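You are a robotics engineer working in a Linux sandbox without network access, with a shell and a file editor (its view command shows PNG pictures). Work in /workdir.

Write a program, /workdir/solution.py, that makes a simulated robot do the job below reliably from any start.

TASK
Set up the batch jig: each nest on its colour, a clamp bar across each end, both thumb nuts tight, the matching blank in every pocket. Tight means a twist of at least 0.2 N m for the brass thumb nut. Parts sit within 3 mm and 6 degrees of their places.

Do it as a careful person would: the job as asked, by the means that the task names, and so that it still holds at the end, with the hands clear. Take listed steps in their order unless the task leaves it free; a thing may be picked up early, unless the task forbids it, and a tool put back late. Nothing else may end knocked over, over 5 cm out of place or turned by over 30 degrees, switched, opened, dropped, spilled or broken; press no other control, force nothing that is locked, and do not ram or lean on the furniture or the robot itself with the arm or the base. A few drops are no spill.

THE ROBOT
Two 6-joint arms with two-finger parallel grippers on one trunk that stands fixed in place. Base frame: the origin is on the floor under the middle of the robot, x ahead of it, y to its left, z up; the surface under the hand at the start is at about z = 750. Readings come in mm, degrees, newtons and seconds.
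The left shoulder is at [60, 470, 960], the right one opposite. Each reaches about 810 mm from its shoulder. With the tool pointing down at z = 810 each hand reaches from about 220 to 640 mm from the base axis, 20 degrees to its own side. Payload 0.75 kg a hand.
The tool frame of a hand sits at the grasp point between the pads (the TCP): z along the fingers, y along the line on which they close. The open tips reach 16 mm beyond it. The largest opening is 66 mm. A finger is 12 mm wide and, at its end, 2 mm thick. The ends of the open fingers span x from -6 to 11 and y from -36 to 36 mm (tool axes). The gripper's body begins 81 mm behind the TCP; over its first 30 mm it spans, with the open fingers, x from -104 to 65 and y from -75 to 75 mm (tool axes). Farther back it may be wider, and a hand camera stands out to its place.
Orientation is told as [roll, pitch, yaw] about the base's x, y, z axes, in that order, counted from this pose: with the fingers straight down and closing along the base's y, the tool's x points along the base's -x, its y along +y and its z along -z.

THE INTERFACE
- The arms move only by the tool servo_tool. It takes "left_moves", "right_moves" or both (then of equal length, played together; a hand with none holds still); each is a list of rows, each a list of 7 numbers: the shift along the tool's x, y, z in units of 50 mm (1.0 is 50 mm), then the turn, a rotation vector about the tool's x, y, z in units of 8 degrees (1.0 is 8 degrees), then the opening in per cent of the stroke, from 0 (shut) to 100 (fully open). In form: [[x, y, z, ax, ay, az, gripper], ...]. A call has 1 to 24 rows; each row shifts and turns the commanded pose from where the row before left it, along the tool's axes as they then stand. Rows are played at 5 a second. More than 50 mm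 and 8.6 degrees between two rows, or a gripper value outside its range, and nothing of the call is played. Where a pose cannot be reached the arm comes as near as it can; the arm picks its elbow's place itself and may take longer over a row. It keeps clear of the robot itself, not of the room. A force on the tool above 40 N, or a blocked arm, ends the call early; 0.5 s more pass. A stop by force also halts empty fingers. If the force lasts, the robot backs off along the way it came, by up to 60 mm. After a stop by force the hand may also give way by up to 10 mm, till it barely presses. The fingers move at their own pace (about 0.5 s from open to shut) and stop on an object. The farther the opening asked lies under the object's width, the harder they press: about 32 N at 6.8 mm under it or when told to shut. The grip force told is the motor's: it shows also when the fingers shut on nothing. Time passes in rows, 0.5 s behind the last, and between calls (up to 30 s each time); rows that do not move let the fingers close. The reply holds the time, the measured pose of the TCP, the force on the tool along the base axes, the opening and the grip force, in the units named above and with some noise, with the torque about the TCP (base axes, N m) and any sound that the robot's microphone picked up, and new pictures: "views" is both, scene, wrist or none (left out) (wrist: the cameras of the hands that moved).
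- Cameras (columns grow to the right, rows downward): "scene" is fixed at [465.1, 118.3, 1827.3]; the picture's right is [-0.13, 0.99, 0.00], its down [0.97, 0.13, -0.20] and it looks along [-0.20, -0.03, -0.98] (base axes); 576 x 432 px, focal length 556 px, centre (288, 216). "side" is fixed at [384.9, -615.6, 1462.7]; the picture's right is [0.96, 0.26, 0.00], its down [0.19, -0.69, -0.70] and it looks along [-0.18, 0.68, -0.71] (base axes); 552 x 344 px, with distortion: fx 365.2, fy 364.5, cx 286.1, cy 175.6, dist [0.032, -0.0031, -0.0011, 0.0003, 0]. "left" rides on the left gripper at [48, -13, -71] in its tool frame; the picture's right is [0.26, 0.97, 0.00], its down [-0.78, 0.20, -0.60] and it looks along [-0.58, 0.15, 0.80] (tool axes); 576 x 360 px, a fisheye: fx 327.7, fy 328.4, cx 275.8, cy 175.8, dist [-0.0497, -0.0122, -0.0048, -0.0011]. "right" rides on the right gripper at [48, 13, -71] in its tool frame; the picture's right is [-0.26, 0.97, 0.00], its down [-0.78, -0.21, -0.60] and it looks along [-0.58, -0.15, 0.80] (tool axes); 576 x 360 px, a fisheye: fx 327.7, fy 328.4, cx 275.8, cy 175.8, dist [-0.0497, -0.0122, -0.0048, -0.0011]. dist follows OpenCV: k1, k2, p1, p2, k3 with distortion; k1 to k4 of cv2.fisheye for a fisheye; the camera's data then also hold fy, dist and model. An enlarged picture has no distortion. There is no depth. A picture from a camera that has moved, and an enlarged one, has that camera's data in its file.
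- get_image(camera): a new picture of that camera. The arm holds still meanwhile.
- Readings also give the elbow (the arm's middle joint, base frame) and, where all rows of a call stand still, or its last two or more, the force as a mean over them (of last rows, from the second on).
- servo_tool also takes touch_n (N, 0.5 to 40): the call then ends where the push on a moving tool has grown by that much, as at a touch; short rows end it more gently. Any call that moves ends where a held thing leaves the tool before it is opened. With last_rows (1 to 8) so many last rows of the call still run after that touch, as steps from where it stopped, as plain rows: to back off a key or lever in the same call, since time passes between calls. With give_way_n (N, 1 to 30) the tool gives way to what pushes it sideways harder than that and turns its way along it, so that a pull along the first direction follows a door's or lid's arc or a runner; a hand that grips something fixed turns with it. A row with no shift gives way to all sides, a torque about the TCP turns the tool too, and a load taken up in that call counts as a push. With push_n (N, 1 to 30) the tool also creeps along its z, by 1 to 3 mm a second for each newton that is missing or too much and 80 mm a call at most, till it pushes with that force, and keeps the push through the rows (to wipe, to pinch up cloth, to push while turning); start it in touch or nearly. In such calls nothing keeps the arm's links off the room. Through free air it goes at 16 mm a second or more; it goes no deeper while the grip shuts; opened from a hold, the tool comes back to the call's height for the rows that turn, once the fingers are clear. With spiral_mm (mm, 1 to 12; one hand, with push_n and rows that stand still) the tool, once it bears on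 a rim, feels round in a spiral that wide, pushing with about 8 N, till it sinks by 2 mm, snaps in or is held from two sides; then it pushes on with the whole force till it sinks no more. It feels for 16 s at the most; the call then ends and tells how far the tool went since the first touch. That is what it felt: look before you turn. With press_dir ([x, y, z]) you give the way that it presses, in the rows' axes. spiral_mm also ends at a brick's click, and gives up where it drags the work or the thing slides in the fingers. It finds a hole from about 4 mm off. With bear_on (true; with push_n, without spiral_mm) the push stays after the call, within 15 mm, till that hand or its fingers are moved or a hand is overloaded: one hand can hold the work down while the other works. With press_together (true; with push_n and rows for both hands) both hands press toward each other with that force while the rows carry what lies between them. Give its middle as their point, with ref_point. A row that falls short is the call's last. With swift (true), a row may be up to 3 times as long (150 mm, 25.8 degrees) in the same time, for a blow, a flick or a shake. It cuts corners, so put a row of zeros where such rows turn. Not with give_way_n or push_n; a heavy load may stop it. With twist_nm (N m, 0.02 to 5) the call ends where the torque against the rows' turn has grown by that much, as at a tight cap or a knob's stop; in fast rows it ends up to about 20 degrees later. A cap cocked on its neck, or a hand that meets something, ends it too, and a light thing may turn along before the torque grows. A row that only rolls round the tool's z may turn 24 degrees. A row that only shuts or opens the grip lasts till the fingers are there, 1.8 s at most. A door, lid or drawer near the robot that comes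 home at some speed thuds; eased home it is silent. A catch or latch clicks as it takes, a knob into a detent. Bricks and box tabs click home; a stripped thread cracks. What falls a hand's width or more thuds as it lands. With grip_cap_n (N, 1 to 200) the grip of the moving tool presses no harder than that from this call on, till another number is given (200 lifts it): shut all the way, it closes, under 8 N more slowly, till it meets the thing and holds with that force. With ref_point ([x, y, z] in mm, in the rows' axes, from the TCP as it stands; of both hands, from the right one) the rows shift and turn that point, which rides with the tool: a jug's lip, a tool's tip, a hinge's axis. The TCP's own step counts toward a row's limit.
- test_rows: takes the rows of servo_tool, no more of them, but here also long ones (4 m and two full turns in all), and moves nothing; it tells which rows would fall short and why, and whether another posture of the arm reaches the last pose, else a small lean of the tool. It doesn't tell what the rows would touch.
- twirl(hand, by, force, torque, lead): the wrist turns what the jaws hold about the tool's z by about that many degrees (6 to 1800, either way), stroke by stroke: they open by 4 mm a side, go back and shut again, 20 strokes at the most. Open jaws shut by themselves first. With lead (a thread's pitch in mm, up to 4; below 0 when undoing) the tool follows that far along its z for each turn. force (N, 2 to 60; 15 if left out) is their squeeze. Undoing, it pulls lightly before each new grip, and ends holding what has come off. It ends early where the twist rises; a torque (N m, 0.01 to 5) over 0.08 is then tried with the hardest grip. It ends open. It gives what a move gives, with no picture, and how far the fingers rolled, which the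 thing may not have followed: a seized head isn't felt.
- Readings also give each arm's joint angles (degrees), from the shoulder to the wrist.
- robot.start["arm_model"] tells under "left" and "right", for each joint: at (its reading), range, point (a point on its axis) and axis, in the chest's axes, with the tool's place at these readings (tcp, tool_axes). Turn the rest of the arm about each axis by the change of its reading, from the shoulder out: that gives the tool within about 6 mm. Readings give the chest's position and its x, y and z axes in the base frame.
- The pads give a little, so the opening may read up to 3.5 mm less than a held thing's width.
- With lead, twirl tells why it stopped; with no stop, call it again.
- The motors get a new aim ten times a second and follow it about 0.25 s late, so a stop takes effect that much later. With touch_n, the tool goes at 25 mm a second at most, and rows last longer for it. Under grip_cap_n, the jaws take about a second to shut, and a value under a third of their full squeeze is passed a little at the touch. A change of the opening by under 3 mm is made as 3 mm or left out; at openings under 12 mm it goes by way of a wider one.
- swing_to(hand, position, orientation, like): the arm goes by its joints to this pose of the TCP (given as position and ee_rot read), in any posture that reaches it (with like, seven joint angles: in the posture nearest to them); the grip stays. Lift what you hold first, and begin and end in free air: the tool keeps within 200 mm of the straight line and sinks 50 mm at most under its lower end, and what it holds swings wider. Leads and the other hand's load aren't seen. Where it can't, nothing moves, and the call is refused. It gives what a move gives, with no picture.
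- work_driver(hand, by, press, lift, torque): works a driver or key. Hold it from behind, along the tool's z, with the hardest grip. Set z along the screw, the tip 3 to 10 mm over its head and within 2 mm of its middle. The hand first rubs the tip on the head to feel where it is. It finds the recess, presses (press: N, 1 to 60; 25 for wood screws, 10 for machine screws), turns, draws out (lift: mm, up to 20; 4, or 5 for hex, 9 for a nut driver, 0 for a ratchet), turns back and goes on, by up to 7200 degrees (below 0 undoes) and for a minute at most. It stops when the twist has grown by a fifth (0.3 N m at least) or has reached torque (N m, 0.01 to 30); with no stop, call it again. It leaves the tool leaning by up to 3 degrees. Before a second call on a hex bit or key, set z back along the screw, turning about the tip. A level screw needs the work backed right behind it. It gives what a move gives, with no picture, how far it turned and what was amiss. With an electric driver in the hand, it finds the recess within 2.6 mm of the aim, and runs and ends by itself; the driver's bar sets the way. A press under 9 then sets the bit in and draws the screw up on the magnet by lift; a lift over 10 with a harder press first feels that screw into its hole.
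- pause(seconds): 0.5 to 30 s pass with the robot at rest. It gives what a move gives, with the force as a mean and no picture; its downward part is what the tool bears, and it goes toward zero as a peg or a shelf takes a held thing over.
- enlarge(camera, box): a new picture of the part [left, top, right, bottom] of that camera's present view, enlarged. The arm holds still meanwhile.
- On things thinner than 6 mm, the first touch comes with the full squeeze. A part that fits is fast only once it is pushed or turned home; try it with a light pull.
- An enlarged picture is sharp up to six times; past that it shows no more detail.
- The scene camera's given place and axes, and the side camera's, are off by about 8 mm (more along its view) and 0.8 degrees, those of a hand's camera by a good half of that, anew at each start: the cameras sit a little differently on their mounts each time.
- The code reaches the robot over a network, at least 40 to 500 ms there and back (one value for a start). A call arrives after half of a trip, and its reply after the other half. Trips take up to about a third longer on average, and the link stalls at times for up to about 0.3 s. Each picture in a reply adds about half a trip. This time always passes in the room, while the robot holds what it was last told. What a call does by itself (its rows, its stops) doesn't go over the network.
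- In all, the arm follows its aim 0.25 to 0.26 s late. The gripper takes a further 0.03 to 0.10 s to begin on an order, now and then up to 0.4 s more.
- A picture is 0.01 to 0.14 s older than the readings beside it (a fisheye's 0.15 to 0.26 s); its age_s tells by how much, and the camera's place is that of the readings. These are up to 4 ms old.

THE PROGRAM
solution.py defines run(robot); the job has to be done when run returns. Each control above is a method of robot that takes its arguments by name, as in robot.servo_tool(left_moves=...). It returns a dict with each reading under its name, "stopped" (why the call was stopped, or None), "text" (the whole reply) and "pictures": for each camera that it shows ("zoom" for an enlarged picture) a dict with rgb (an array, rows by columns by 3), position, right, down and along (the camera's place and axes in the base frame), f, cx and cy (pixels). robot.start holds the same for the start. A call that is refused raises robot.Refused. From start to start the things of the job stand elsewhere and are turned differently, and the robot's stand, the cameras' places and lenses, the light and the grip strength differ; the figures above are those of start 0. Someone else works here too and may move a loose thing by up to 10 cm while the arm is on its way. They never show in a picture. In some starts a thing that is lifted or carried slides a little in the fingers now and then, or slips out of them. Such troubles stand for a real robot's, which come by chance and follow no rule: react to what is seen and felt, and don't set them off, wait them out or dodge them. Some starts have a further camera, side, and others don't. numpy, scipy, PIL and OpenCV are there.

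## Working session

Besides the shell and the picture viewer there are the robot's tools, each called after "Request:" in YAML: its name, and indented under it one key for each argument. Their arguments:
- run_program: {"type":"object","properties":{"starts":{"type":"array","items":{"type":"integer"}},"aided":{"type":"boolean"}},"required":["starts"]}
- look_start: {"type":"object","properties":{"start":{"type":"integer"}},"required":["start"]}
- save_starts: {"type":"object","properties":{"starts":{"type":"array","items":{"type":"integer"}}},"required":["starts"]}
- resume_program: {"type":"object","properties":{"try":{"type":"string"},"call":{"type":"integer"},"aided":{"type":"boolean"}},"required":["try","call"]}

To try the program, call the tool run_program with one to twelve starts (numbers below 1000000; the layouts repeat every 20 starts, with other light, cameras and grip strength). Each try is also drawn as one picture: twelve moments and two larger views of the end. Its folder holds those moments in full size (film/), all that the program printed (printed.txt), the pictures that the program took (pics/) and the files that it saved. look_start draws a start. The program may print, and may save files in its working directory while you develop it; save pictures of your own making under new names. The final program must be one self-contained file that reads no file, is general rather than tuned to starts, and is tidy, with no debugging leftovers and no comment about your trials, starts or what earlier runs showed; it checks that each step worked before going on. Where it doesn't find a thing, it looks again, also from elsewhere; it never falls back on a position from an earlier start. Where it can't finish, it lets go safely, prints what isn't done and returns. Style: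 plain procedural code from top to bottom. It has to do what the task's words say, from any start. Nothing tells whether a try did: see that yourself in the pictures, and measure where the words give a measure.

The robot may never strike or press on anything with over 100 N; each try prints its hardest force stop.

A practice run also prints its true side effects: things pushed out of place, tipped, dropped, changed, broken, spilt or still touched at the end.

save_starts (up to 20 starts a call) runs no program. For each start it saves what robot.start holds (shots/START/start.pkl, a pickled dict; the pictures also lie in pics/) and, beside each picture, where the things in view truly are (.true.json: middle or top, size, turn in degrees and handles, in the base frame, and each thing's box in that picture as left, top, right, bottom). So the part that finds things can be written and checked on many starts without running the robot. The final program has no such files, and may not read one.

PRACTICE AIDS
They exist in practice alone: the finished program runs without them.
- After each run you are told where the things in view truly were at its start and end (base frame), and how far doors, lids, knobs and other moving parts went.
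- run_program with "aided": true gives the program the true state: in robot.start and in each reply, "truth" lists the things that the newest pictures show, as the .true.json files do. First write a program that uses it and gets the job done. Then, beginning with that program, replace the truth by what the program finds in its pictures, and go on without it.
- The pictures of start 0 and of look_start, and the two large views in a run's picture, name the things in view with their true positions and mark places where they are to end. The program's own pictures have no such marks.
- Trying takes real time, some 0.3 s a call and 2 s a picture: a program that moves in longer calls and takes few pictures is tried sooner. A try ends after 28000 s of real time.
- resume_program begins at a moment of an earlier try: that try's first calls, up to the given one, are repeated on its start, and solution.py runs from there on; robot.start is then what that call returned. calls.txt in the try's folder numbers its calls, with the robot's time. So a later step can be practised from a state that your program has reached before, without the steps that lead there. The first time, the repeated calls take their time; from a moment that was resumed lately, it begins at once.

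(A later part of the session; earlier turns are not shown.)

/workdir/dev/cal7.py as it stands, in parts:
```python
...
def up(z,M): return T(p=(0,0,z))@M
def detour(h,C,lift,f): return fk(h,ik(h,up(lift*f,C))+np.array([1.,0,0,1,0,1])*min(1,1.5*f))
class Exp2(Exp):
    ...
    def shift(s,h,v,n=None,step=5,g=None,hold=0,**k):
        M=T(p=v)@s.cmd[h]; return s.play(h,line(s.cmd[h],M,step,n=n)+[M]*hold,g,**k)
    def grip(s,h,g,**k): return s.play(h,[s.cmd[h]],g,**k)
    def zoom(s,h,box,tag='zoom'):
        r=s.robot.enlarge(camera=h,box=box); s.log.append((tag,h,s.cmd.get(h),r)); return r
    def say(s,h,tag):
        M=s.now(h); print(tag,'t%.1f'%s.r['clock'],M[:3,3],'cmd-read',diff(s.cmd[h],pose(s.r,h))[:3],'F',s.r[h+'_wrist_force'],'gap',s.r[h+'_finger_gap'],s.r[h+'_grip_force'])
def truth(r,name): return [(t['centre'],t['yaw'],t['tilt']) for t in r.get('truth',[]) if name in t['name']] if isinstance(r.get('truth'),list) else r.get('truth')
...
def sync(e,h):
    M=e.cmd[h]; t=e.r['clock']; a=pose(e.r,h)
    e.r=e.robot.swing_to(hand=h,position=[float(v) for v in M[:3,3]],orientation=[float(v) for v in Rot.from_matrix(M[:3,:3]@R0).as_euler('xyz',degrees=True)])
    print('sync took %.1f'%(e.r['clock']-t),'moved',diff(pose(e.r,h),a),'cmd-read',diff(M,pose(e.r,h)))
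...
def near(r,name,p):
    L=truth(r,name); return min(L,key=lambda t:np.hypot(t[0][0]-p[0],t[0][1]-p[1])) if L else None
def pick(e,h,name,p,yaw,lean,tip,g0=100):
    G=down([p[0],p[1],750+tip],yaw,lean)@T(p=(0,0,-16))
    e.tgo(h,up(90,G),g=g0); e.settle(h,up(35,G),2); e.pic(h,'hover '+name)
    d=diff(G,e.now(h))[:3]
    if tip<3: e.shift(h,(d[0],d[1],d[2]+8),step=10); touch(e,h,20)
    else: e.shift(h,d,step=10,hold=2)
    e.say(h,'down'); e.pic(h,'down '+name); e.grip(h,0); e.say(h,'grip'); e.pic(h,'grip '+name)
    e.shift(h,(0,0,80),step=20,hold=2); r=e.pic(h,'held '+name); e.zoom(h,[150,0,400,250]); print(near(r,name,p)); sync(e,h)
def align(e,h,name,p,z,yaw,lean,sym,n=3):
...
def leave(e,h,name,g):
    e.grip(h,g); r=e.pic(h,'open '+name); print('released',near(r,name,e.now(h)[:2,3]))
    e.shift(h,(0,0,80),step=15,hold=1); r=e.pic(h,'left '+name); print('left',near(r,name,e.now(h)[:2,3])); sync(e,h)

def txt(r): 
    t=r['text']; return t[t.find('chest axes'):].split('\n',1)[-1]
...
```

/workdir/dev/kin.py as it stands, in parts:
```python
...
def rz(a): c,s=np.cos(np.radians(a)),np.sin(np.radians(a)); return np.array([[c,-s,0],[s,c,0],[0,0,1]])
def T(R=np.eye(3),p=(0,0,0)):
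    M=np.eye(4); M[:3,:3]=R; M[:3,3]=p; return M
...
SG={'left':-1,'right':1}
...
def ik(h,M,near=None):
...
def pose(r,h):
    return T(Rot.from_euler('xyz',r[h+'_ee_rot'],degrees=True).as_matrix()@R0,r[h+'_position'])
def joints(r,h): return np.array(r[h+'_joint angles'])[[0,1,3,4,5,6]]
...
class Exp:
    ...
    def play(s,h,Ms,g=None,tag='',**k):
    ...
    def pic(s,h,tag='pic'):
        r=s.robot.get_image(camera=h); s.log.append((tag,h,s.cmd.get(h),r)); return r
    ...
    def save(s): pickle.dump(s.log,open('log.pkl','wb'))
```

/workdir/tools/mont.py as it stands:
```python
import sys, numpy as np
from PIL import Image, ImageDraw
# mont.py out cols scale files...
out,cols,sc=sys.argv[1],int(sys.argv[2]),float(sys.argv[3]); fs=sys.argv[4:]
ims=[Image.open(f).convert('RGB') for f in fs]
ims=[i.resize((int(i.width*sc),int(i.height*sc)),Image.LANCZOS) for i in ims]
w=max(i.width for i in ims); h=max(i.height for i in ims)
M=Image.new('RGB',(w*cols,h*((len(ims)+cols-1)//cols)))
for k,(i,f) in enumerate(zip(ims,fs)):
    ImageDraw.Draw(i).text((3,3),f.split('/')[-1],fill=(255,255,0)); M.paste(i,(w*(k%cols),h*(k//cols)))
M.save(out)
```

View /workdir/view/a.png

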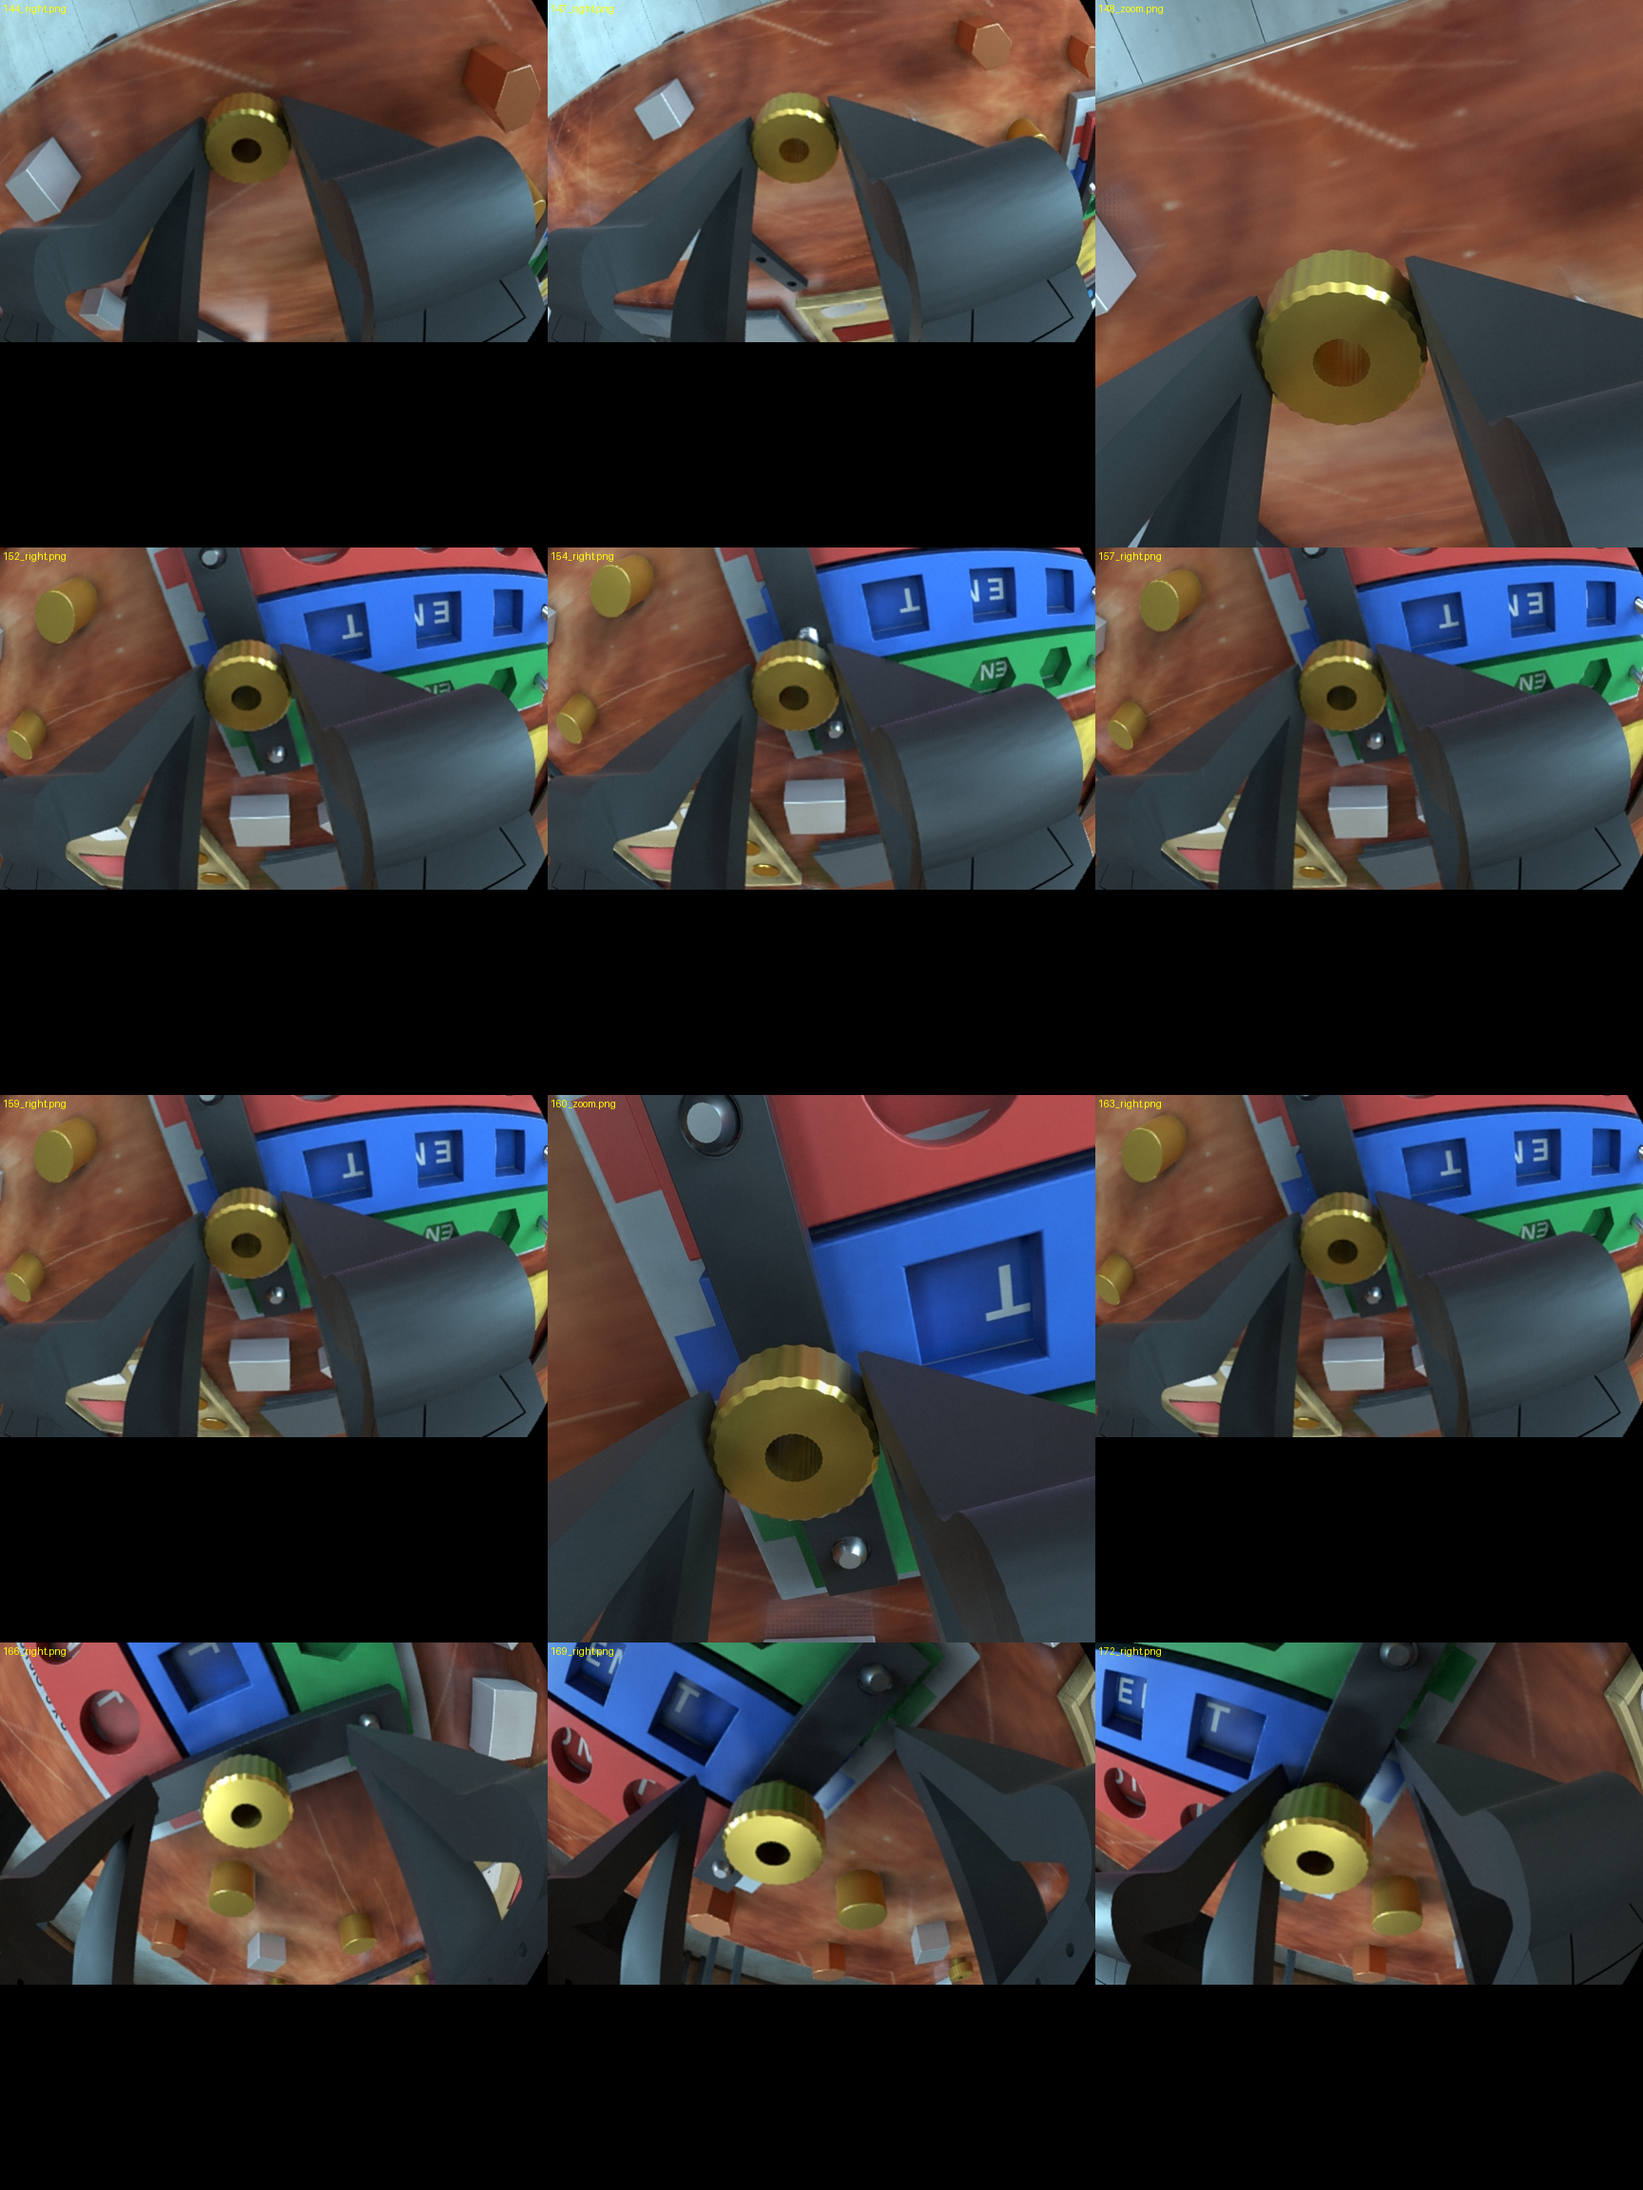

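```bash
cd /workdir && cat > dev/e8.py <<'EOF'
def roll(e,h,a,g,step=24,**k):
    n=int(np.ceil(abs(a)/step)); M=e.cmd[h]; q=joints(e.r,h)[5]
    e.play(h,[M@T(rz(a*(i+1)/n)) for i in range(n)],g,**k)
    if e.r['stopped']: e.cmd[h]=M@T(rz((joints(e.r,h)[5]-q)*SG[h]))
def run(robot):
    e=Exp2(robot); h='right'
    try:
        e.cmd[h]=up(-6,pose(e.r,h)); e.g[h]=0
        sync(e,h); e.say(h,'synced')
        for k in range(12):
            a=160-joints(e.r,h)[5]
            roll(e,h,a,0,twist_nm=.2,grip_cap_n=15); st=e.r['stopped']
            e.say(h,'turned'); r=e.pic(h,'turn'); print('   ',e.r[h+'_moment'],joints(e.r,h),near(r,'nut',(440,-44)),truth(r,'plate'))
            if st: break
            e.grip(h,58); roll(e,h,-320,58); e.say(h,'back'); e.pic(h,'back'); e.grip(h,0)
        for k in range(12):
            roll(e,h,2,0,grip_cap_n=200); r=e.pic(h,'turn'); print('   ',e.r[h+'_moment'],joints(e.r,h),ik(h,e.cmd[h])[5],near(r,'nut',(440,-44)),truth(r,'plate'),txt(e.r))
    finally: e.save()
EOF
sed -i "s/return t\[t.find('chest axes'):\].split('\\\\n',1)\[-1\]/return [l for l in t.split('\\\\n') if not l.startswith(('left_','right_','chest','clock')) and 'allow a turn' not in l]/" dev/cal7.py; grep -n "allow a turn" dev/cal7.py; cat dev/kin.py dev/cal7.py dev/e8.py > solution.py
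```

```text
62:    t=r['text']; return [l for l in t.split('\n') if not l.startswith(('left_','right_','chest','clock')) and 'allow a turn' not in l]
```

Request:
resume_program:
  try: "runs/010_start7"
  call: 134
  aided: true

```text
start 7: the program ran to its end; ended at 232 s after 33 calls; force stops 0; side effects: jig bar0 is still touched; jig nut0 is still touched; picture: runs/011_start7/film.png
truly, at the start (base frame, mm): jig plate middle [440.0, 40.0, 771.0], turned -90.0 degrees; red nest middle [419.0, 315.0, 755.0], turned 4.0 degrees; brass seal middle [391.0, -125.0, 762.0], turned 21.0 degrees; brass seal middle [513.0, -435.0, 762.0], turned -25.0 degrees; brass seal middle [452.0, -219.0, 762.0], turned -88.0 degrees; blue nest middle [387.0, 390.0, 755.0], turned 5.0 degrees; aluminium cube middle [421.0, -405.0, 762.0], turned -172.0 degrees; aluminium cube middle [309.0, -355.0, 762.0], turned 6.0 degrees; aluminium cube middle [377.0, -213.0, 762.0], turned 43.0 degrees; green nest middle [423.0, 217.0, 755.0], turned 1.0 degrees; copper hexagon middle [314.0, -164.0, 762.0], turned -22.0 degrees; copper hexagon middle [327.0, -63.0, 762.0], turned -151.0 degrees; copper hexagon middle [367.0, -408.0, 762.0], turned 76.0 degrees; clamp bar middle [461.0, -286.0, 755.0], turned -9.0 degrees; clamp bar middle [460.0, -349.0, 755.0], turned 18.0 degrees; brass thumb nut middle [314.0, -258.0, 760.0], turned -172.0 degrees
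truly, at the end (base frame, mm): jig plate middle [333.0, -50.0, 770.0], turned 15.0 degrees; red nest middle [345.0, -93.0, 768.0], turned 15.0 degrees; brass seal middle [393.0, -133.0, 762.0], turned 17.0 degrees; brass seal middle [513.0, -435.0, 762.0], turned -25.0 degrees; brass seal middle [452.0, -219.0, 762.0], turned -88.0 degrees; blue nest middle [333.0, -50.0, 768.0], turned 15.0 degrees; aluminium cube middle [421.0, -405.0, 762.0], turned -172.0 degrees; aluminium cube middle [309.0, -355.0, 762.0], turned 6.0 degrees; aluminium cube middle [377.0, -213.0, 762.0], turned 43.0 degrees; green nest middle [322.0, -6.0, 768.0], turned 15.0 degrees; copper hexagon middle [313.0, -175.0, 762.0], turned -14.0 degrees; copper hexagon middle [320.0, -151.0, 762.0], turned 165.0 degrees; copper hexagon middle [367.0, -408.0, 762.0], turned 76.0 degrees; clamp bar middle [414.0, -29.0, 779.0], turned 105.0 degrees; clamp bar middle [460.0, -349.0, 755.0], turned 18.0 degrees; brass thumb nut middle [414.0, -28.0, 801.0], turned 123.0 degrees
90.0, 0)]
STOP  stopped in row 14 (right hand): the arm was blocked (hand on something outside)
back t205.1 [417.4 -34.2 799.9] cmd-read [ 20.1 -11.6   9.6] F [-0.3, 2.6, 0.5] gap 55.5 8.1
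STOP  stopped in row 6 (right hand): the torque grew by the amount asked
turned t213.4 [415.7 -31.  800.7] cmd-read [ 21.9 -14.8   8.8] F [0.4, 3.9, 0.5] gap 27.3 8.4
    [0.02, -0.14, 0.16] [ 50.4  52.7  55.3   4.   69.6 -24.8] ([414.0, -28.0, 802.0], 145.0, 1) [([333.0, -50.0, 770.0], 15.0, 1)]
    [0.06, -0.18, 0.07] [ 50.6  52.6  55.3   4.   69.8 -23.8] -23.86085072832645 ([414.0, -28.0, 801.0], 144.0, 1) [([334.0, -50.0, 770.0], 15.0, 1)] ['stops so far: 1']
    [0.01, -0.26, 0.06] [ 50.6  52.7  55.2   4.   69.9 -21.8] -21.860850728326454 ([414.0, -28.0, 802.0], 142.0, 1) [([333.0, -50.0, 770.0], 15.0, 1)] ['stops so far: 1']
    [0.06, -0.06, 0.07] [ 50.6  52.5  55.6   4.   69.5 -19.4] -19.860850728326454 ([414.0, -28.0, 801.0], 140.0, 1) [([334.0, -50.0, 770.0], 15.0, 1)] ['stops so far: 1']
    [0.05, -0.29, 0.08] [ 50.6  52.5  55.5   4.   69.5 -17.7] -17.86085072832645 ([414.0, -28.0, 801.0], 139.0, 1) [([333.0, -50.0, 770.0], 15.0, 1)] ['stops so far: 1']
    [0.03, -0.29, 0.03] [ 50.6  52.5  55.5   4.   69.6 -15.9] -15.860850728326453 ([414.0, -28.0, 802.0], 137.0, 1) [([333.0, -50.0, 770.0], 15.0, 1)] ['stops so far: 1']
    [0.03, -0.27, 0.06] [ 50.6  52.5  55.5   4.   69.6 -13.9] -13.86085072832645 ([414.0, -28.0, 802.0], 135.0, 1) [([333.0, -50.0, 770.0], 15.0, 1)] ['stops so far: 1']
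    [0.07, -0.17, 0.03] [ 50.6  52.6  55.3   4.   69.8 -11.7] -11.860850728326453 ([414.0, -28.0, 802.0], 133.0, 1) [([333.0, -50.0, 770.0], 15.0, 1)] ['stops so far: 1']
    [-0.1, -0.08, 0.09] [50.6 52.7 55.1  4.  70.  -9.7] -9.86085072832645 ([414.0, -28.0, 802.0], 131.0, 1) [([333.0, -50.0, 770.0], 15.0, 1)] ['stops so far: 1']
    [-0.07, 0.05, 0.06] [50.6 52.7 55.1  4.  69.9 -7.7] -7.86085072832645 ([414.0, -28.0, 801.0], 129.0, 1) [([334.0, -50.0, 770.0], 15.0, 1)] ['stops so far: 1']
    [-0.02, -0.3, 0.09] [50.6 52.7 55.2  4.1 69.9 -5.6] -5.860850728326452 ([414.0, -28.0, 802.0], 127.0, 1) [([333.0, -50.0, 770.0], 15.0, 1)] ['stops so far: 1']
    [-0.08, 0.1, 0.08] [50.6 52.7 55.2  4.1 69.7 -3.6] -3.8608507283264477 ([414.0, -28.0, 801.0], 126.0, 1) [([334.0, -50.0, 770.0], 15.0, 1)] ['stops so far: 1']
    [0.05, -0.03, 0.09] [50.6 52.7 55.3  4.  69.7 -1.3] -1.8608507283264484 ([414.0, -28.0, 801.0], 123.0, 1) [([333.0, -50.0, 770.0], 15.0, 1)] ['stops so far: 1']
```

```bash
cd /workdir && head -8 runs/011_start7/printed.txt | cut -c1-250;  cd runs/011_start7/pics;  python3 /workdir/tools/mont.py /workdir/view/a.png 3 .8 $(ls *_right.png | head -3)
```

```text
sync took 1.0 moved [ 0.1  0.3 -0.2  0.2 -0.1  0. ] cmd-read [-0.1 -0.3 -5.8 -0.2  0.1 -0. ]
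synced t196.9 [437.7 -45.3 815.4] cmd-read [-0.1 -0.3 -5.8] F [-2.1, -2.6, 13.7] gap 24.3 28.9
turned t198.9 [439.3 -44.3 813.2] cmd-read [-1.8 -1.3 -3.7] F [-0.4, -0.6, 8.4] gap 24.6 14.9
    [-0.04, 0.05, 0.05] [ 48.5  51.6  54.9   1.6  69.5 159.5] ([440.0, -44.0, 802.0], 83.0, 0) [([440.0, 40.0, 771.0], -90.0, 0)]
STOP  stopped in row 14 (right hand): the arm was blocked (hand on something outside)
back t205.1 [417.4 -34.2 799.9] cmd-read [ 20.1 -11.6   9.6] F [-0.3, 2.6, 0.5] gap 55.5 8.1
STOP  stopped in row 6 (right hand): the torque grew by the amount asked
turned t213.4 [415.7 -31.  800.7] cmd-read [ 21.9 -14.8   8.8] F [0.4, 3.9, 0.5] gap 27.3 8.4
```

View /workdir/view/a.png

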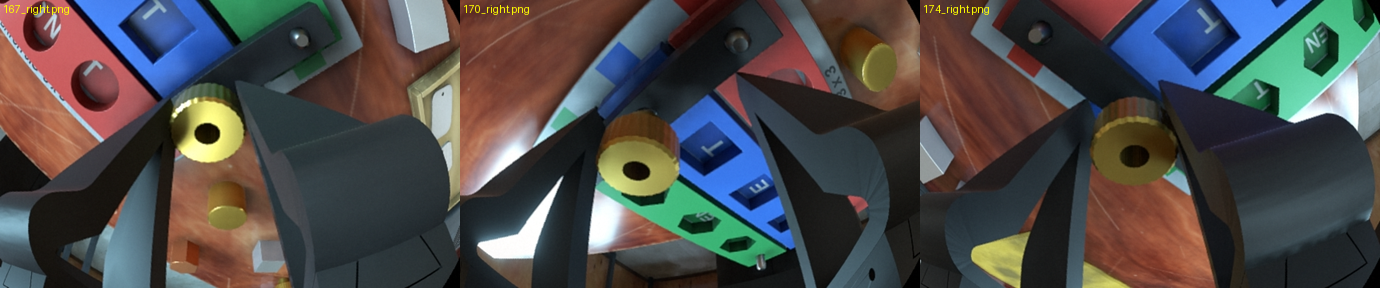

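```bash
cd /workdir && python3 - <<'EOF'
s=open('/workdir/dev/cal7.py').read()
s=s.replace("np.array([1.,0,0,1,0,1])*min(1,1.5*f)","np.array([1.,0,-1.5,1,1.2,1])*min(1,1.5*f)")
open('/workdir/dev/cal7.py','w').write(s)
EOF
cat > dev/e9.py <<'EOF'
def run(robot):
    e=Exp2(robot); h='right'
    try:
        sync(e,h)
        for name,p,yaw,x,lean,sym in (('cube',(377,-213),43,440,12,90),('seal',(391,-125),70,395,0,0),('hex',(327,-63),89,485,22,60)):
            pick(e,h,name,p,yaw,lean,13,75)
            align(e,h,name,(x,-7),792,90,lean,sym,4)
            e.shift(h,(0,0,-10),step=3,hold=2); e.say(h,'lowered'); r=e.pic(h,'lowered '+name); print(near(r,name,(x,-7))); e.zoom(h,[150,0,400,250])
            e.shift(h,(0,0,-6),step=3,hold=2); e.say(h,'lowered'); r=e.pic(h,'lowered '+name); print(near(r,name,(x,-7)))
            if near(r,name,(x,-7))[0][2]>783:
                e.shift(h,(0,0,0),n=3,push_n=4,spiral_mm=4,press_dir=[float(v) for v in e.cmd[h][:3,:3].T@[0,0,-1]]); print(txt(e.r)); e.say(h,'spiral'); r=e.pic(h,'spiral'); print(near(r,name,(x,-7)),truth(r,'plate'))
                e.cmd[h]=up(6,pose(e.r,h)); sync(e,h)
            leave(e,h,name,55)
    finally: e.save()
EOF
cat dev/kin.py dev/cal7.py dev/e9.py > solution.py
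```

```text
(no output)
```

Request:
resume_program:
  try: "runs/009_start7"
  call: 110
  aided: true

```text
start 7: the program ran to its end; ended at 271 s after 97 calls; force stops 0; side effects: none; picture: runs/012_start7/film.png
truly, at the start (base frame, mm): jig plate middle [440.0, 40.0, 771.0], turned -90.0 degrees; red nest middle [419.0, 315.0, 755.0], turned 4.0 degrees; brass seal middle [391.0, -125.0, 762.0], turned 21.0 degrees; brass seal middle [513.0, -435.0, 762.0], turned -25.0 degrees; brass seal middle [452.0, -219.0, 762.0], turned -88.0 degrees; blue nest middle [387.0, 390.0, 755.0], turned 5.0 degrees; aluminium cube middle [421.0, -405.0, 762.0], turned -172.0 degrees; aluminium cube middle [309.0, -355.0, 762.0], turned 6.0 degrees; aluminium cube middle [377.0, -213.0, 762.0], turned 43.0 degrees; green nest middle [423.0, 217.0, 755.0], turned 1.0 degrees; copper hexagon middle [314.0, -164.0, 762.0], turned -22.0 degrees; copper hexagon middle [327.0, -63.0, 762.0], turned -151.0 degrees; copper hexagon middle [367.0, -408.0, 762.0], turned 76.0 degrees; clamp bar middle [461.0, -286.0, 755.0], turned -9.0 degrees; clamp bar middle [460.0, -349.0, 755.0], turned 18.0 degrees; brass thumb nut middle [314.0, -258.0, 760.0], turned -172.0 degrees
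truly, at the end (base frame, mm): jig plate middle [440.0, 40.0, 771.0], turned -90.0 degrees; red nest middle [394.0, 40.0, 769.0], turned -90.0 degrees; brass seal middle [394.0, -7.0, 781.0], turned 42.0 degrees; brass seal middle [513.0, -435.0, 762.0], turned -25.0 degrees; brass seal middle [452.0, -219.0, 762.0], turned -88.0 degrees; blue nest middle [440.0, 39.0, 769.0], turned -90.0 degrees; aluminium cube middle [421.0, -405.0, 762.0], turned -172.0 degrees; aluminium cube middle [309.0, -355.0, 762.0], turned 6.0 degrees; aluminium cube middle [439.0, -8.0, 776.0], turned 90.0 degrees; green nest middle [485.0, 40.0, 769.0], turned -90.0 degrees; copper hexagon middle [314.0, -164.0, 762.0], turned -22.0 degrees; copper hexagon middle [486.0, -8.0, 776.0], turned -150.0 degrees; copper hexagon middle [367.0, -408.0, 762.0], turned 76.0 degrees; clamp bar middle [440.0, -44.0, 779.0], turned 0.0 degrees; clamp bar middle [460.0, -349.0, 755.0], turned 18.0 degrees; brass thumb nut middle [314.0, -258.0, 760.0], turned -172.0 degrees
 [ 5.4  5.1 27.5  2.2 -2.2 -0.2]
down t196.5 [ 391.8 -125.2  779.8] cmd-read [ 3.1 -0.3  4.1] F [0.3, 0.6, 0.8] gap 49.8 0.1
grip t198.7 [ 392.  -125.7  779.3] cmd-read [2.9 0.2 4.6] F [-0.4, 0.3, 7.0] gap 26.4 28.5
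([388.0, -132.0, 824.0], 21.0, 2)
sync took 1.9 moved [ 0.4  0.3  0.7  0.1 -0.1 -0. ] cmd-read [ 7.2  5.7 21.8  1.8 -1.9 -0.1]
  align ([388.0, -5.0, 786.0], 42.0, 1) [ 7. -2.  6.] 0
  align ([399.0, -10.0, 787.0], 42.0, 1) [-4.  3.  5.] 0
  align ([395.0, -5.0, 791.0], 42.0, 1) [ 0. -2.  1.] 0
  align ([388.0, -9.0, 786.0], 42.0, 2) [7. 2. 6.] 0
lowered t216.7 [389.5  -7.5 803.3] cmd-read [ 8.6 -0.6  4.8] F [-3.0, -1.6, 6.9] gap 26.4 28.9
([390.0, -8.0, 786.0], 42.0, 1)
lowered t219.2 [390.8  -5.9 803.1] cmd-read [ 7.2 -2.2 -1. ] F [-1.6, 0.1, 12.7] gap 26.4 29.0
([391.0, -6.0, 786.0], 42.0, 1)
STOP  stopped in row 3 (right hand): it sank and bears again, or is held from two sides
['the right tool went since the first touch: [2.9, -1.0, -4.3]', 'stopped in row 3 (right hand): it sank and bears again, or is held from two sides; the commanded pose is now the measured one']
spiral t228.4 [393.6  -7.2 799.3] cmd-read [ 4.4 -0.8  2.8] F [-3.6, -5.9, -1.8] gap 26.4 29.1
([394.0, -7.0, 782.0], 42.0, 0) [([440.0, 40.0, 771.0], -90.0, 0)]
sync took 1.5 moved [ 0.  -0.1 -0.3 -0.1  0.   0. ] cmd-read [ 0.   0.1  6.3  0.1 -0.  -0. ]
released ([394.0, -7.0, 781.0], 42.0, 0)
left ([394.0, -7.0, 781.0], 42.0, 0)
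sync took 1.5 moved [ 0.2  0.3  0.5  0.1 -0.1  0. ] cmd-read [ 3.   5.6 24.6  2.5 -1.6 -0.2]
down t243.0 [327.7 -69.3 779.5] cmd-read [2.1 2.7 3.3] F [1.1, 0.3, 1.2] gap 49.2 0.2
grip t244.6 [328.1 -68.7 779. ] cmd-read [1.7 2.2 3.8] F [1.5, -0.3, 4.3] gap 24.3 29.3
([326.0, -69.0, 822.0], -150.0, 2)
sync took 2.0 moved [-0.2 -0.1  0.7  0.   0.1  0. ] cmd-read [ 6.2  7.4 22.1  2.4 -1.8 -0.3]
  align ([480.0, 6.0, 786.0], -149.0, 1) [  5. -13.   6.] -1.0
  align ([483.0, -10.0, 786.0], -150.0, 2) [2. 3. 6.] 0.0
  align ([486.0, -9.0, 792.0], -150.0, 1) [-1.  2.  0.] 0.0
  align ([485.0, -8.0, 793.0], -150.0, 1) [ 0.  1. -1.] 0.0
lowered t262.7 [484.9 -16.  797.4] cmd-read [ 6.   0.9 10.9] F [-0.6, -1.3, -0.3] gap 24.3 28.8
([485.0, -8.0, 781.0], -150.0, 2)
lowered t265.2 [485.4 -15.6 792.7] cmd-read [5.4 0.5 9.6] F [-0.9, 0.0, 2.4] gap 24.3 29.7
([486.0, -7.0, 777.0], -150.0, 1)
released ([486.0, -8.0, 776.0], -150.0, 0)
left ([486.0, -8.0, 776.0], -150.0, 0)
sync took 1.4 moved [ 0.2  0.4  1.5 -0.  -0.1 -0. ] cmd-read [ 7.8  2.6 30.5  2.2 -2.4 -0.5]
```

```bash
cd /workdir && head -22 runs/012_start7/printed.txt | cut -c1-200;  cd runs/012_start7/pics;  python3 /workdir/tools/mont.py /workdir/view/a.png 3 1 $(ls *_zoom.png | awk 'NR%2==1') $(ls *_zoom.png | awk 'NR%2==0')
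```

```text
sync took 1.0 moved [-0.9 -0.9 -5.9 -0.4  0.4  0. ] cmd-read [ 0.9  0.9  5.9  0.4 -0.4 -0. ]
down t159.8 [ 374.  -217.5  779.5] cmd-read [2.5 0.7 3.5] F [0.0, 2.0, 1.2] gap 49.2 0.1
grip t161.5 [ 373.9 -218.   779.1] cmd-read [2.6 1.2 3.9] F [-0.1, 0.8, 4.9] gap 22.8 29.0
([374.0, -220.0, 831.0], 43.0, 2)
sync took 2.1 moved [ 0.4  0.8  0.8  0.1 -0.1  0. ] cmd-read [ 7.2  5.6 13.3  1.5 -1.7  0. ]
  align ([435.0, 2.0, 786.0], 90.0, 1) [ 5. -9.  6.] 0.0
  align ([441.0, -12.0, 786.0], 90.0, 1) [-1.  5.  6.] 0.0
  align ([441.0, -7.0, 794.0], 90.0, 1) [-1.  0. -2.] 0.0
  align ([440.0, -8.0, 791.0], 90.0, 1) [0. 1. 1.] 0.0
lowered t179.9 [439.1 -13.8 798.9] cmd-read [3.8 2.8 7.3] F [0.9, 1.1, 0.2] gap 22.8 28.9
([440.0, -8.0, 782.0], 90.0, 1)
lowered t182.5 [438.7 -14.2 793.6] cmd-read [4.1 3.2 6.6] F [-2.9, -2.7, 3.7] gap 22.8 28.8
([439.0, -8.0, 776.0], 90.0, 1)
released ([439.0, -8.0, 776.0], 90.0, 0)
left ([439.0, -8.0, 776.0], 90.0, 0)
sync took 1.4 moved [ 0.3  0.1  1.1  0.1 -0.   0. ] cmd-read [ 5.4  5.1 27.5  2.2 -2.2 -0.2]
down t196.5 [ 391.8 -125.2  779.8] cmd-read [ 3.1 -0.3  4.1] F [0.3, 0.6, 0.8] gap 49.8 0.1
grip t198.7 [ 392.  -125.7  779.3] cmd-read [2.9 0.2 4.6] F [-0.4, 0.3, 7.0] gap 26.4 28.5
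([388.0, -132.0, 824.0], 21.0, 2)
sync took 1.9 moved [ 0.4  0.3  0.7  0.1 -0.1 -0. ] cmd-read [ 7.2  5.7 21.8  1.8 -1.9 -0.1]
  align ([388.0, -5.0, 786.0], 42.0, 1) [ 7. -2.  6.] 0
  align ([399.0, -10.0, 787.0], 42.0, 1) [-4.  3.  5.] 0
```

View /workdir/view/a.png

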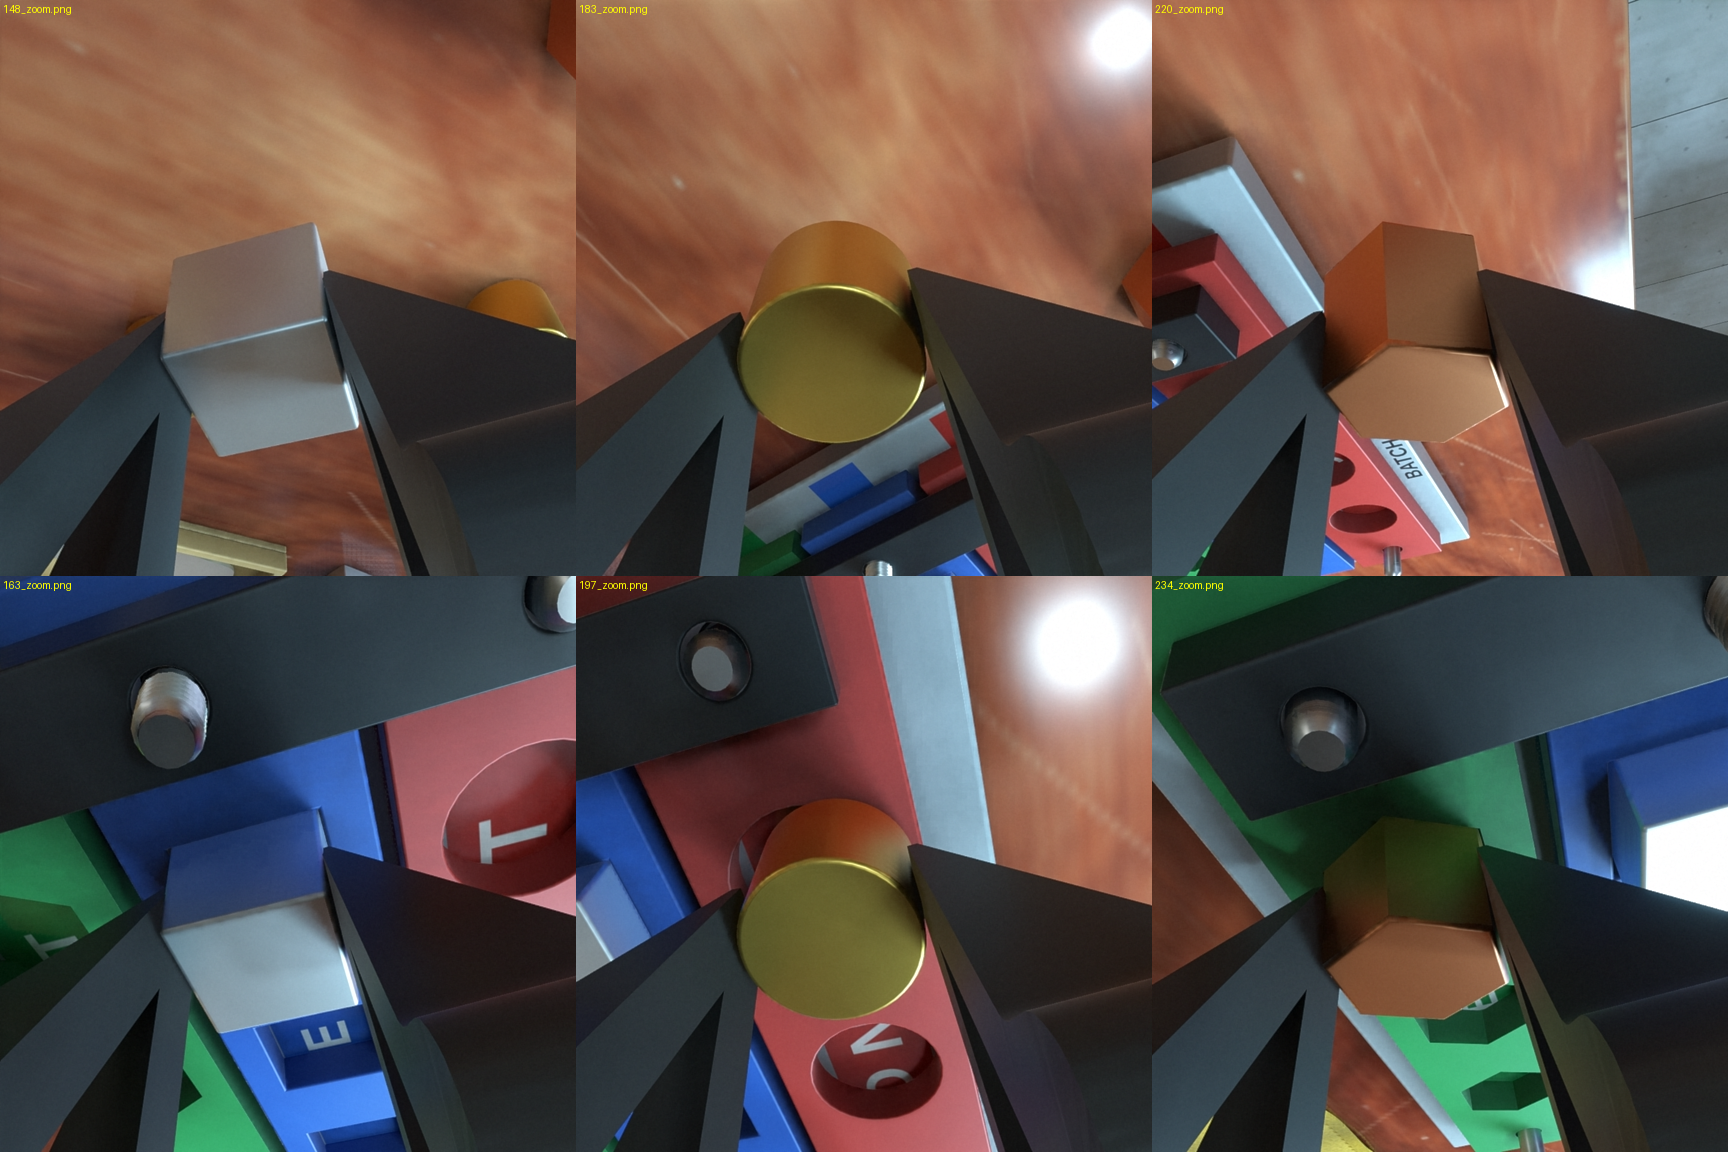

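```bash
cd /workdir && cat > tools/an8.py <<'EOF'
import sys; sys.path.insert(0,'/workdir/dev')
from kin import *
np.set_printoptions(precision=2,suppress=True,linewidth=220,floatmode='fixed',sign=' ')
L=pickle.load(open(sys.argv[1]+'/log.pkl','rb'))
for tag,h,cmd,r in L[1:]:
    if 'clock' in r and 'right_position' in r and float(sys.argv[2])<r['clock']<float(sys.argv[3]):
        q=joints(r,h); print('%.1f'%r['clock'],'q',q,'lead',ik(h,cmd)-q,'dp',cmd[:3,3]-pose(r,h)[:3,3],r[h+'_wrist_force'])
EOF
python3 tools/an8.py runs/012_start7 160 262
```

```text
161.5 q [ 38.70  23.20 119.10   3.00  23.50  -5.60] lead [-0.13 -0.34 -0.25  0.23  0.02 -0.21] dp [ 2.60  1.24  3.88] [-0.1, 0.8, 4.9]
163.9 q [ 38.70  13.00 117.00   1.80  37.50  -4.20] lead [-0.13 -1.13 -1.15  0.32  0.00 -0.33] dp [  7.60   6.44  14.08] [1.1, 0.3, -2.5]
168.6 q [ 47.80  51.30  53.00  10.30  66.20 -44.40] lead [ 0.33 -0.45 -1.22 -0.06  0.11 -0.13] dp [  1.81   6.54  11.51] [-4.8, -5.2, -0.6]
170.4 q [ 48.60  53.60  53.90  10.80  62.00 -45.30] lead [-0.47 -0.15 -0.25 -0.26 -0.10  0.03] dp [ 5.82 -2.24  2.88] [0.3, 2.1, 9.3]
172.8 q [ 47.20  52.50  55.80  11.00  61.80 -46.50] lead [-0.06 -0.40 -0.72 -0.25  0.19  0.15] dp [ 4.52  2.06  8.78] [0.6, 1.9, 2.6]
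175.3 q [ 47.70  52.60  54.10  10.60  63.40 -45.50] lead [-0.14 -0.17 -0.85 -0.08 -0.01 -0.09] dp [ 3.92  2.66  6.68] [0.0, -0.3, 0.9]
177.5 q [ 47.70  52.70  54.50  10.50  62.90 -45.70] lead [-0.07 -0.30 -0.80  0.05  0.06  0.10] dp [ 3.82  2.56  8.28] [-0.2, -0.3, 0.5]
179.9 q [ 47.70  53.40  54.90  10.60  61.80 -45.80] lead [-0.07 -0.21 -0.76  0.07 -0.05 -0.06] dp [ 3.82  2.76  7.28] [0.9, 1.1, 0.2]
182.5 q [ 47.70  54.00  55.00  10.70  61.40 -45.80] lead [-0.07 -0.31 -0.64  0.04 -0.36 -0.21] dp [ 4.12  3.16  6.58] [-2.9, -2.7, 3.7]
184.1 q [ 47.70  54.10  55.00  10.70  61.30 -45.80] lead [-0.07 -0.41 -0.64  0.04 -0.26 -0.21] dp [ 3.92  3.16  8.28] [-2.2, -3.2, 2.3]
186.8 q [ 47.70  50.90  49.30  10.00  72.00 -44.10] lead [-0.07 -2.26 -0.88 -0.12 -0.14  0.24] dp [  5.72   5.16  28.58] [1.4, 1.6, -2.1]
190.0 q [ 46.50  31.60  84.60   1.70  63.70 -24.10] lead [-0.09 -2.15  0.06 -0.02 -0.07  0.41] dp [  2.68   1.98  17.73] [2.5, 3.8, -1.3]
192.0 q [ 46.50  34.80  87.90   2.10  55.80 -23.90] lead [-0.09 -0.27 -0.43 -0.42 -0.06  0.21] dp [ 3.72  0.76  3.94] [-0.9, -0.3, 1.3]
194.0 q [ 46.60  34.70  87.40   1.60  55.60 -23.30] lead [-0.29 -0.41 -0.36 -0.38  0.17 -0.19] dp [ 4.25 -0.58  4.98] [-0.2, 0.2, 1.4]
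196.5 q [ 46.40  38.20  88.20   1.60  51.20 -23.60] lead [-0.24 -0.38 -0.07 -0.30 -0.04 -0.18] dp [ 3.05 -0.31  4.13] [0.3, 0.6, 0.8]
198.7 q [ 46.40  38.30  88.30   1.50  51.00 -23.60] lead [-0.24 -0.48 -0.17 -0.20  0.16 -0.18] dp [ 2.85  0.19  4.63] [-0.4, 0.3, 7.0]
201.2 q [ 46.30  31.90  86.20   1.20  61.80 -23.60] lead [-0.14 -1.92 -1.39 -0.05  0.52  0.11] dp [  7.55   5.99  22.53] [0.1, 0.3, -4.2]
204.8 q [ 54.10  52.50  50.30   1.50  76.80 -35.50] lead [ 0.22 -0.65 -1.32  0.18  0.10 -0.28] dp [  1.38   7.09  12.99] [-3.6, -5.0, -1.1]
206.7 q [ 55.00  54.70  50.80   1.90  73.10 -35.30] lead [-0.68 -0.41  0.31 -0.22 -0.76 -0.48] dp [ 7.22 -2.49  2.49] [-1.3, 2.3, 11.4]
209.1 q [ 53.80  55.60  48.90   1.90  74.40 -36.30] lead [-0.17 -1.04  0.50 -0.20 -0.60 -0.13] dp [ 3.32  0.41  7.99] [0.0, 0.4, -0.8]
211.6 q [ 54.40  55.90  47.50   1.80  75.50 -35.70] lead [-0.27 -1.68  1.58 -0.13 -1.06 -0.20] dp [ 3.02 -1.49  8.99] [0.3, 1.3, -0.6]
214.1 q [ 54.80  54.70  50.80   1.90  74.10 -35.70] lead [-0.78 -1.02 -0.85 -0.22  0.02 -0.33] dp [ 10.82   0.61  14.59] [1.8, 4.6, 3.8]
216.7 q [ 54.70  54.70  50.80   1.70  73.40 -35.80] lead [-0.68 -0.29 -0.31 -0.01 -0.55 -0.27] dp [ 8.62 -0.59  4.79] [-3.0, -1.6, 6.9]
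219.2 q [ 54.70  54.70  50.80   1.70  72.90 -35.80] lead [-0.68  0.17 -0.04 -0.01 -0.78 -0.29] dp [ 7.22 -2.19 -1.01] [-1.6, 0.1, 12.7]
228.4 q [ 54.50  55.00  51.10   1.40  72.10 -35.30] lead [-0.48 -0.13 -0.34  0.29  0.02 -0.79] dp [ 4.42 -0.79  2.79] [-3.6, -5.9, -1.8]
231.1 q [ 54.50  55.10  51.00   1.50  72.80 -35.30] lead [-0.03 -0.68  0.00  0.02 -0.13  0.04] dp [ 1.60  1.70  7.60] [1.4, 0.9, 1.5]
233.8 q [ 54.40  52.40  44.20   1.30  84.60 -35.20] lead [ 0.07 -2.24 -0.52  0.16 -0.36  0.25] dp [  3.20   5.90  25.10] [-1.2, -0.3, -2.0]
236.8 q [ 51.80  23.20 101.30  21.30  39.50 -50.70] lead [-0.62 -1.77  0.45  0.96 -0.83 -1.06] dp [  5.52   0.76  14.13] [1.3, 3.5, -1.0]
238.6 q [ 51.50  27.70 104.60  26.80  30.90 -57.20] lead [-0.32  0.05 -0.68 -0.12 -0.06 -0.06] dp [ 5.24  2.01  3.62] [-0.4, 1.4, 1.1]
240.6 q [ 51.10  28.00 103.60  26.20  30.90 -57.00] lead [-0.19 -0.27 -0.39  0.19 -0.09 -0.26] dp [ 3.69  1.93  4.75] [-0.1, 0.7, 1.2]
243.0 q [ 51.20  32.10 104.30  30.00  26.50 -61.20] lead [-0.13 -0.15 -0.30  0.72 -0.16 -0.85] dp [ 2.11  2.66  3.27] [1.1, 0.3, 1.2]
244.6 q [ 51.20  32.20 104.50  30.50  26.00 -61.80] lead [-0.13 -0.25 -0.50  0.22  0.34 -0.25] dp [ 1.71  2.16  3.77] [1.5, -0.3, 4.3]
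247.1 q [ 51.10  24.40 102.60  21.90  37.10 -52.10] lead [-0.03 -2.08 -0.97  0.15  0.04  0.19] dp [  6.01   7.26  22.77] [-0.2, 0.2, -3.5]
251.1 q [ 42.70  53.80  50.30  19.70  61.40 -54.10] lead [-0.16 -0.01 -2.23 -0.13  0.29  0.54] dp [  8.01   4.10  13.64] [-4.7, -3.3, 0.3]
252.8 q [ 43.10  57.60  48.20  20.20  58.90 -54.50] lead [-0.56 -1.15  1.53  0.10 -1.31 -0.60] dp [ 5.32 -4.86  4.06] [-1.8, -2.3, 5.8]
255.3 q [ 41.90  55.10  53.10  20.70  57.00 -55.50] lead [-0.57 -0.82 -0.28 -0.13 -0.21 -0.21] dp [ 7.62 -2.06 10.36] [-1.0, 0.5, 4.1]
257.7 q [ 41.80  55.20  51.70  20.10  58.00 -55.00] lead [-0.38 -0.44 -1.02  0.07  0.32  0.07] dp [  6.32   0.14  10.46] [0.2, 0.4, -0.5]
260.3 q [ 42.00  55.40  50.90  19.90  58.70 -54.30] lead [-0.36 -0.47 -0.54  0.18 -0.31 -0.33] dp [ 5.92  0.34  8.66] [-0.5, 0.7, -0.5]
```

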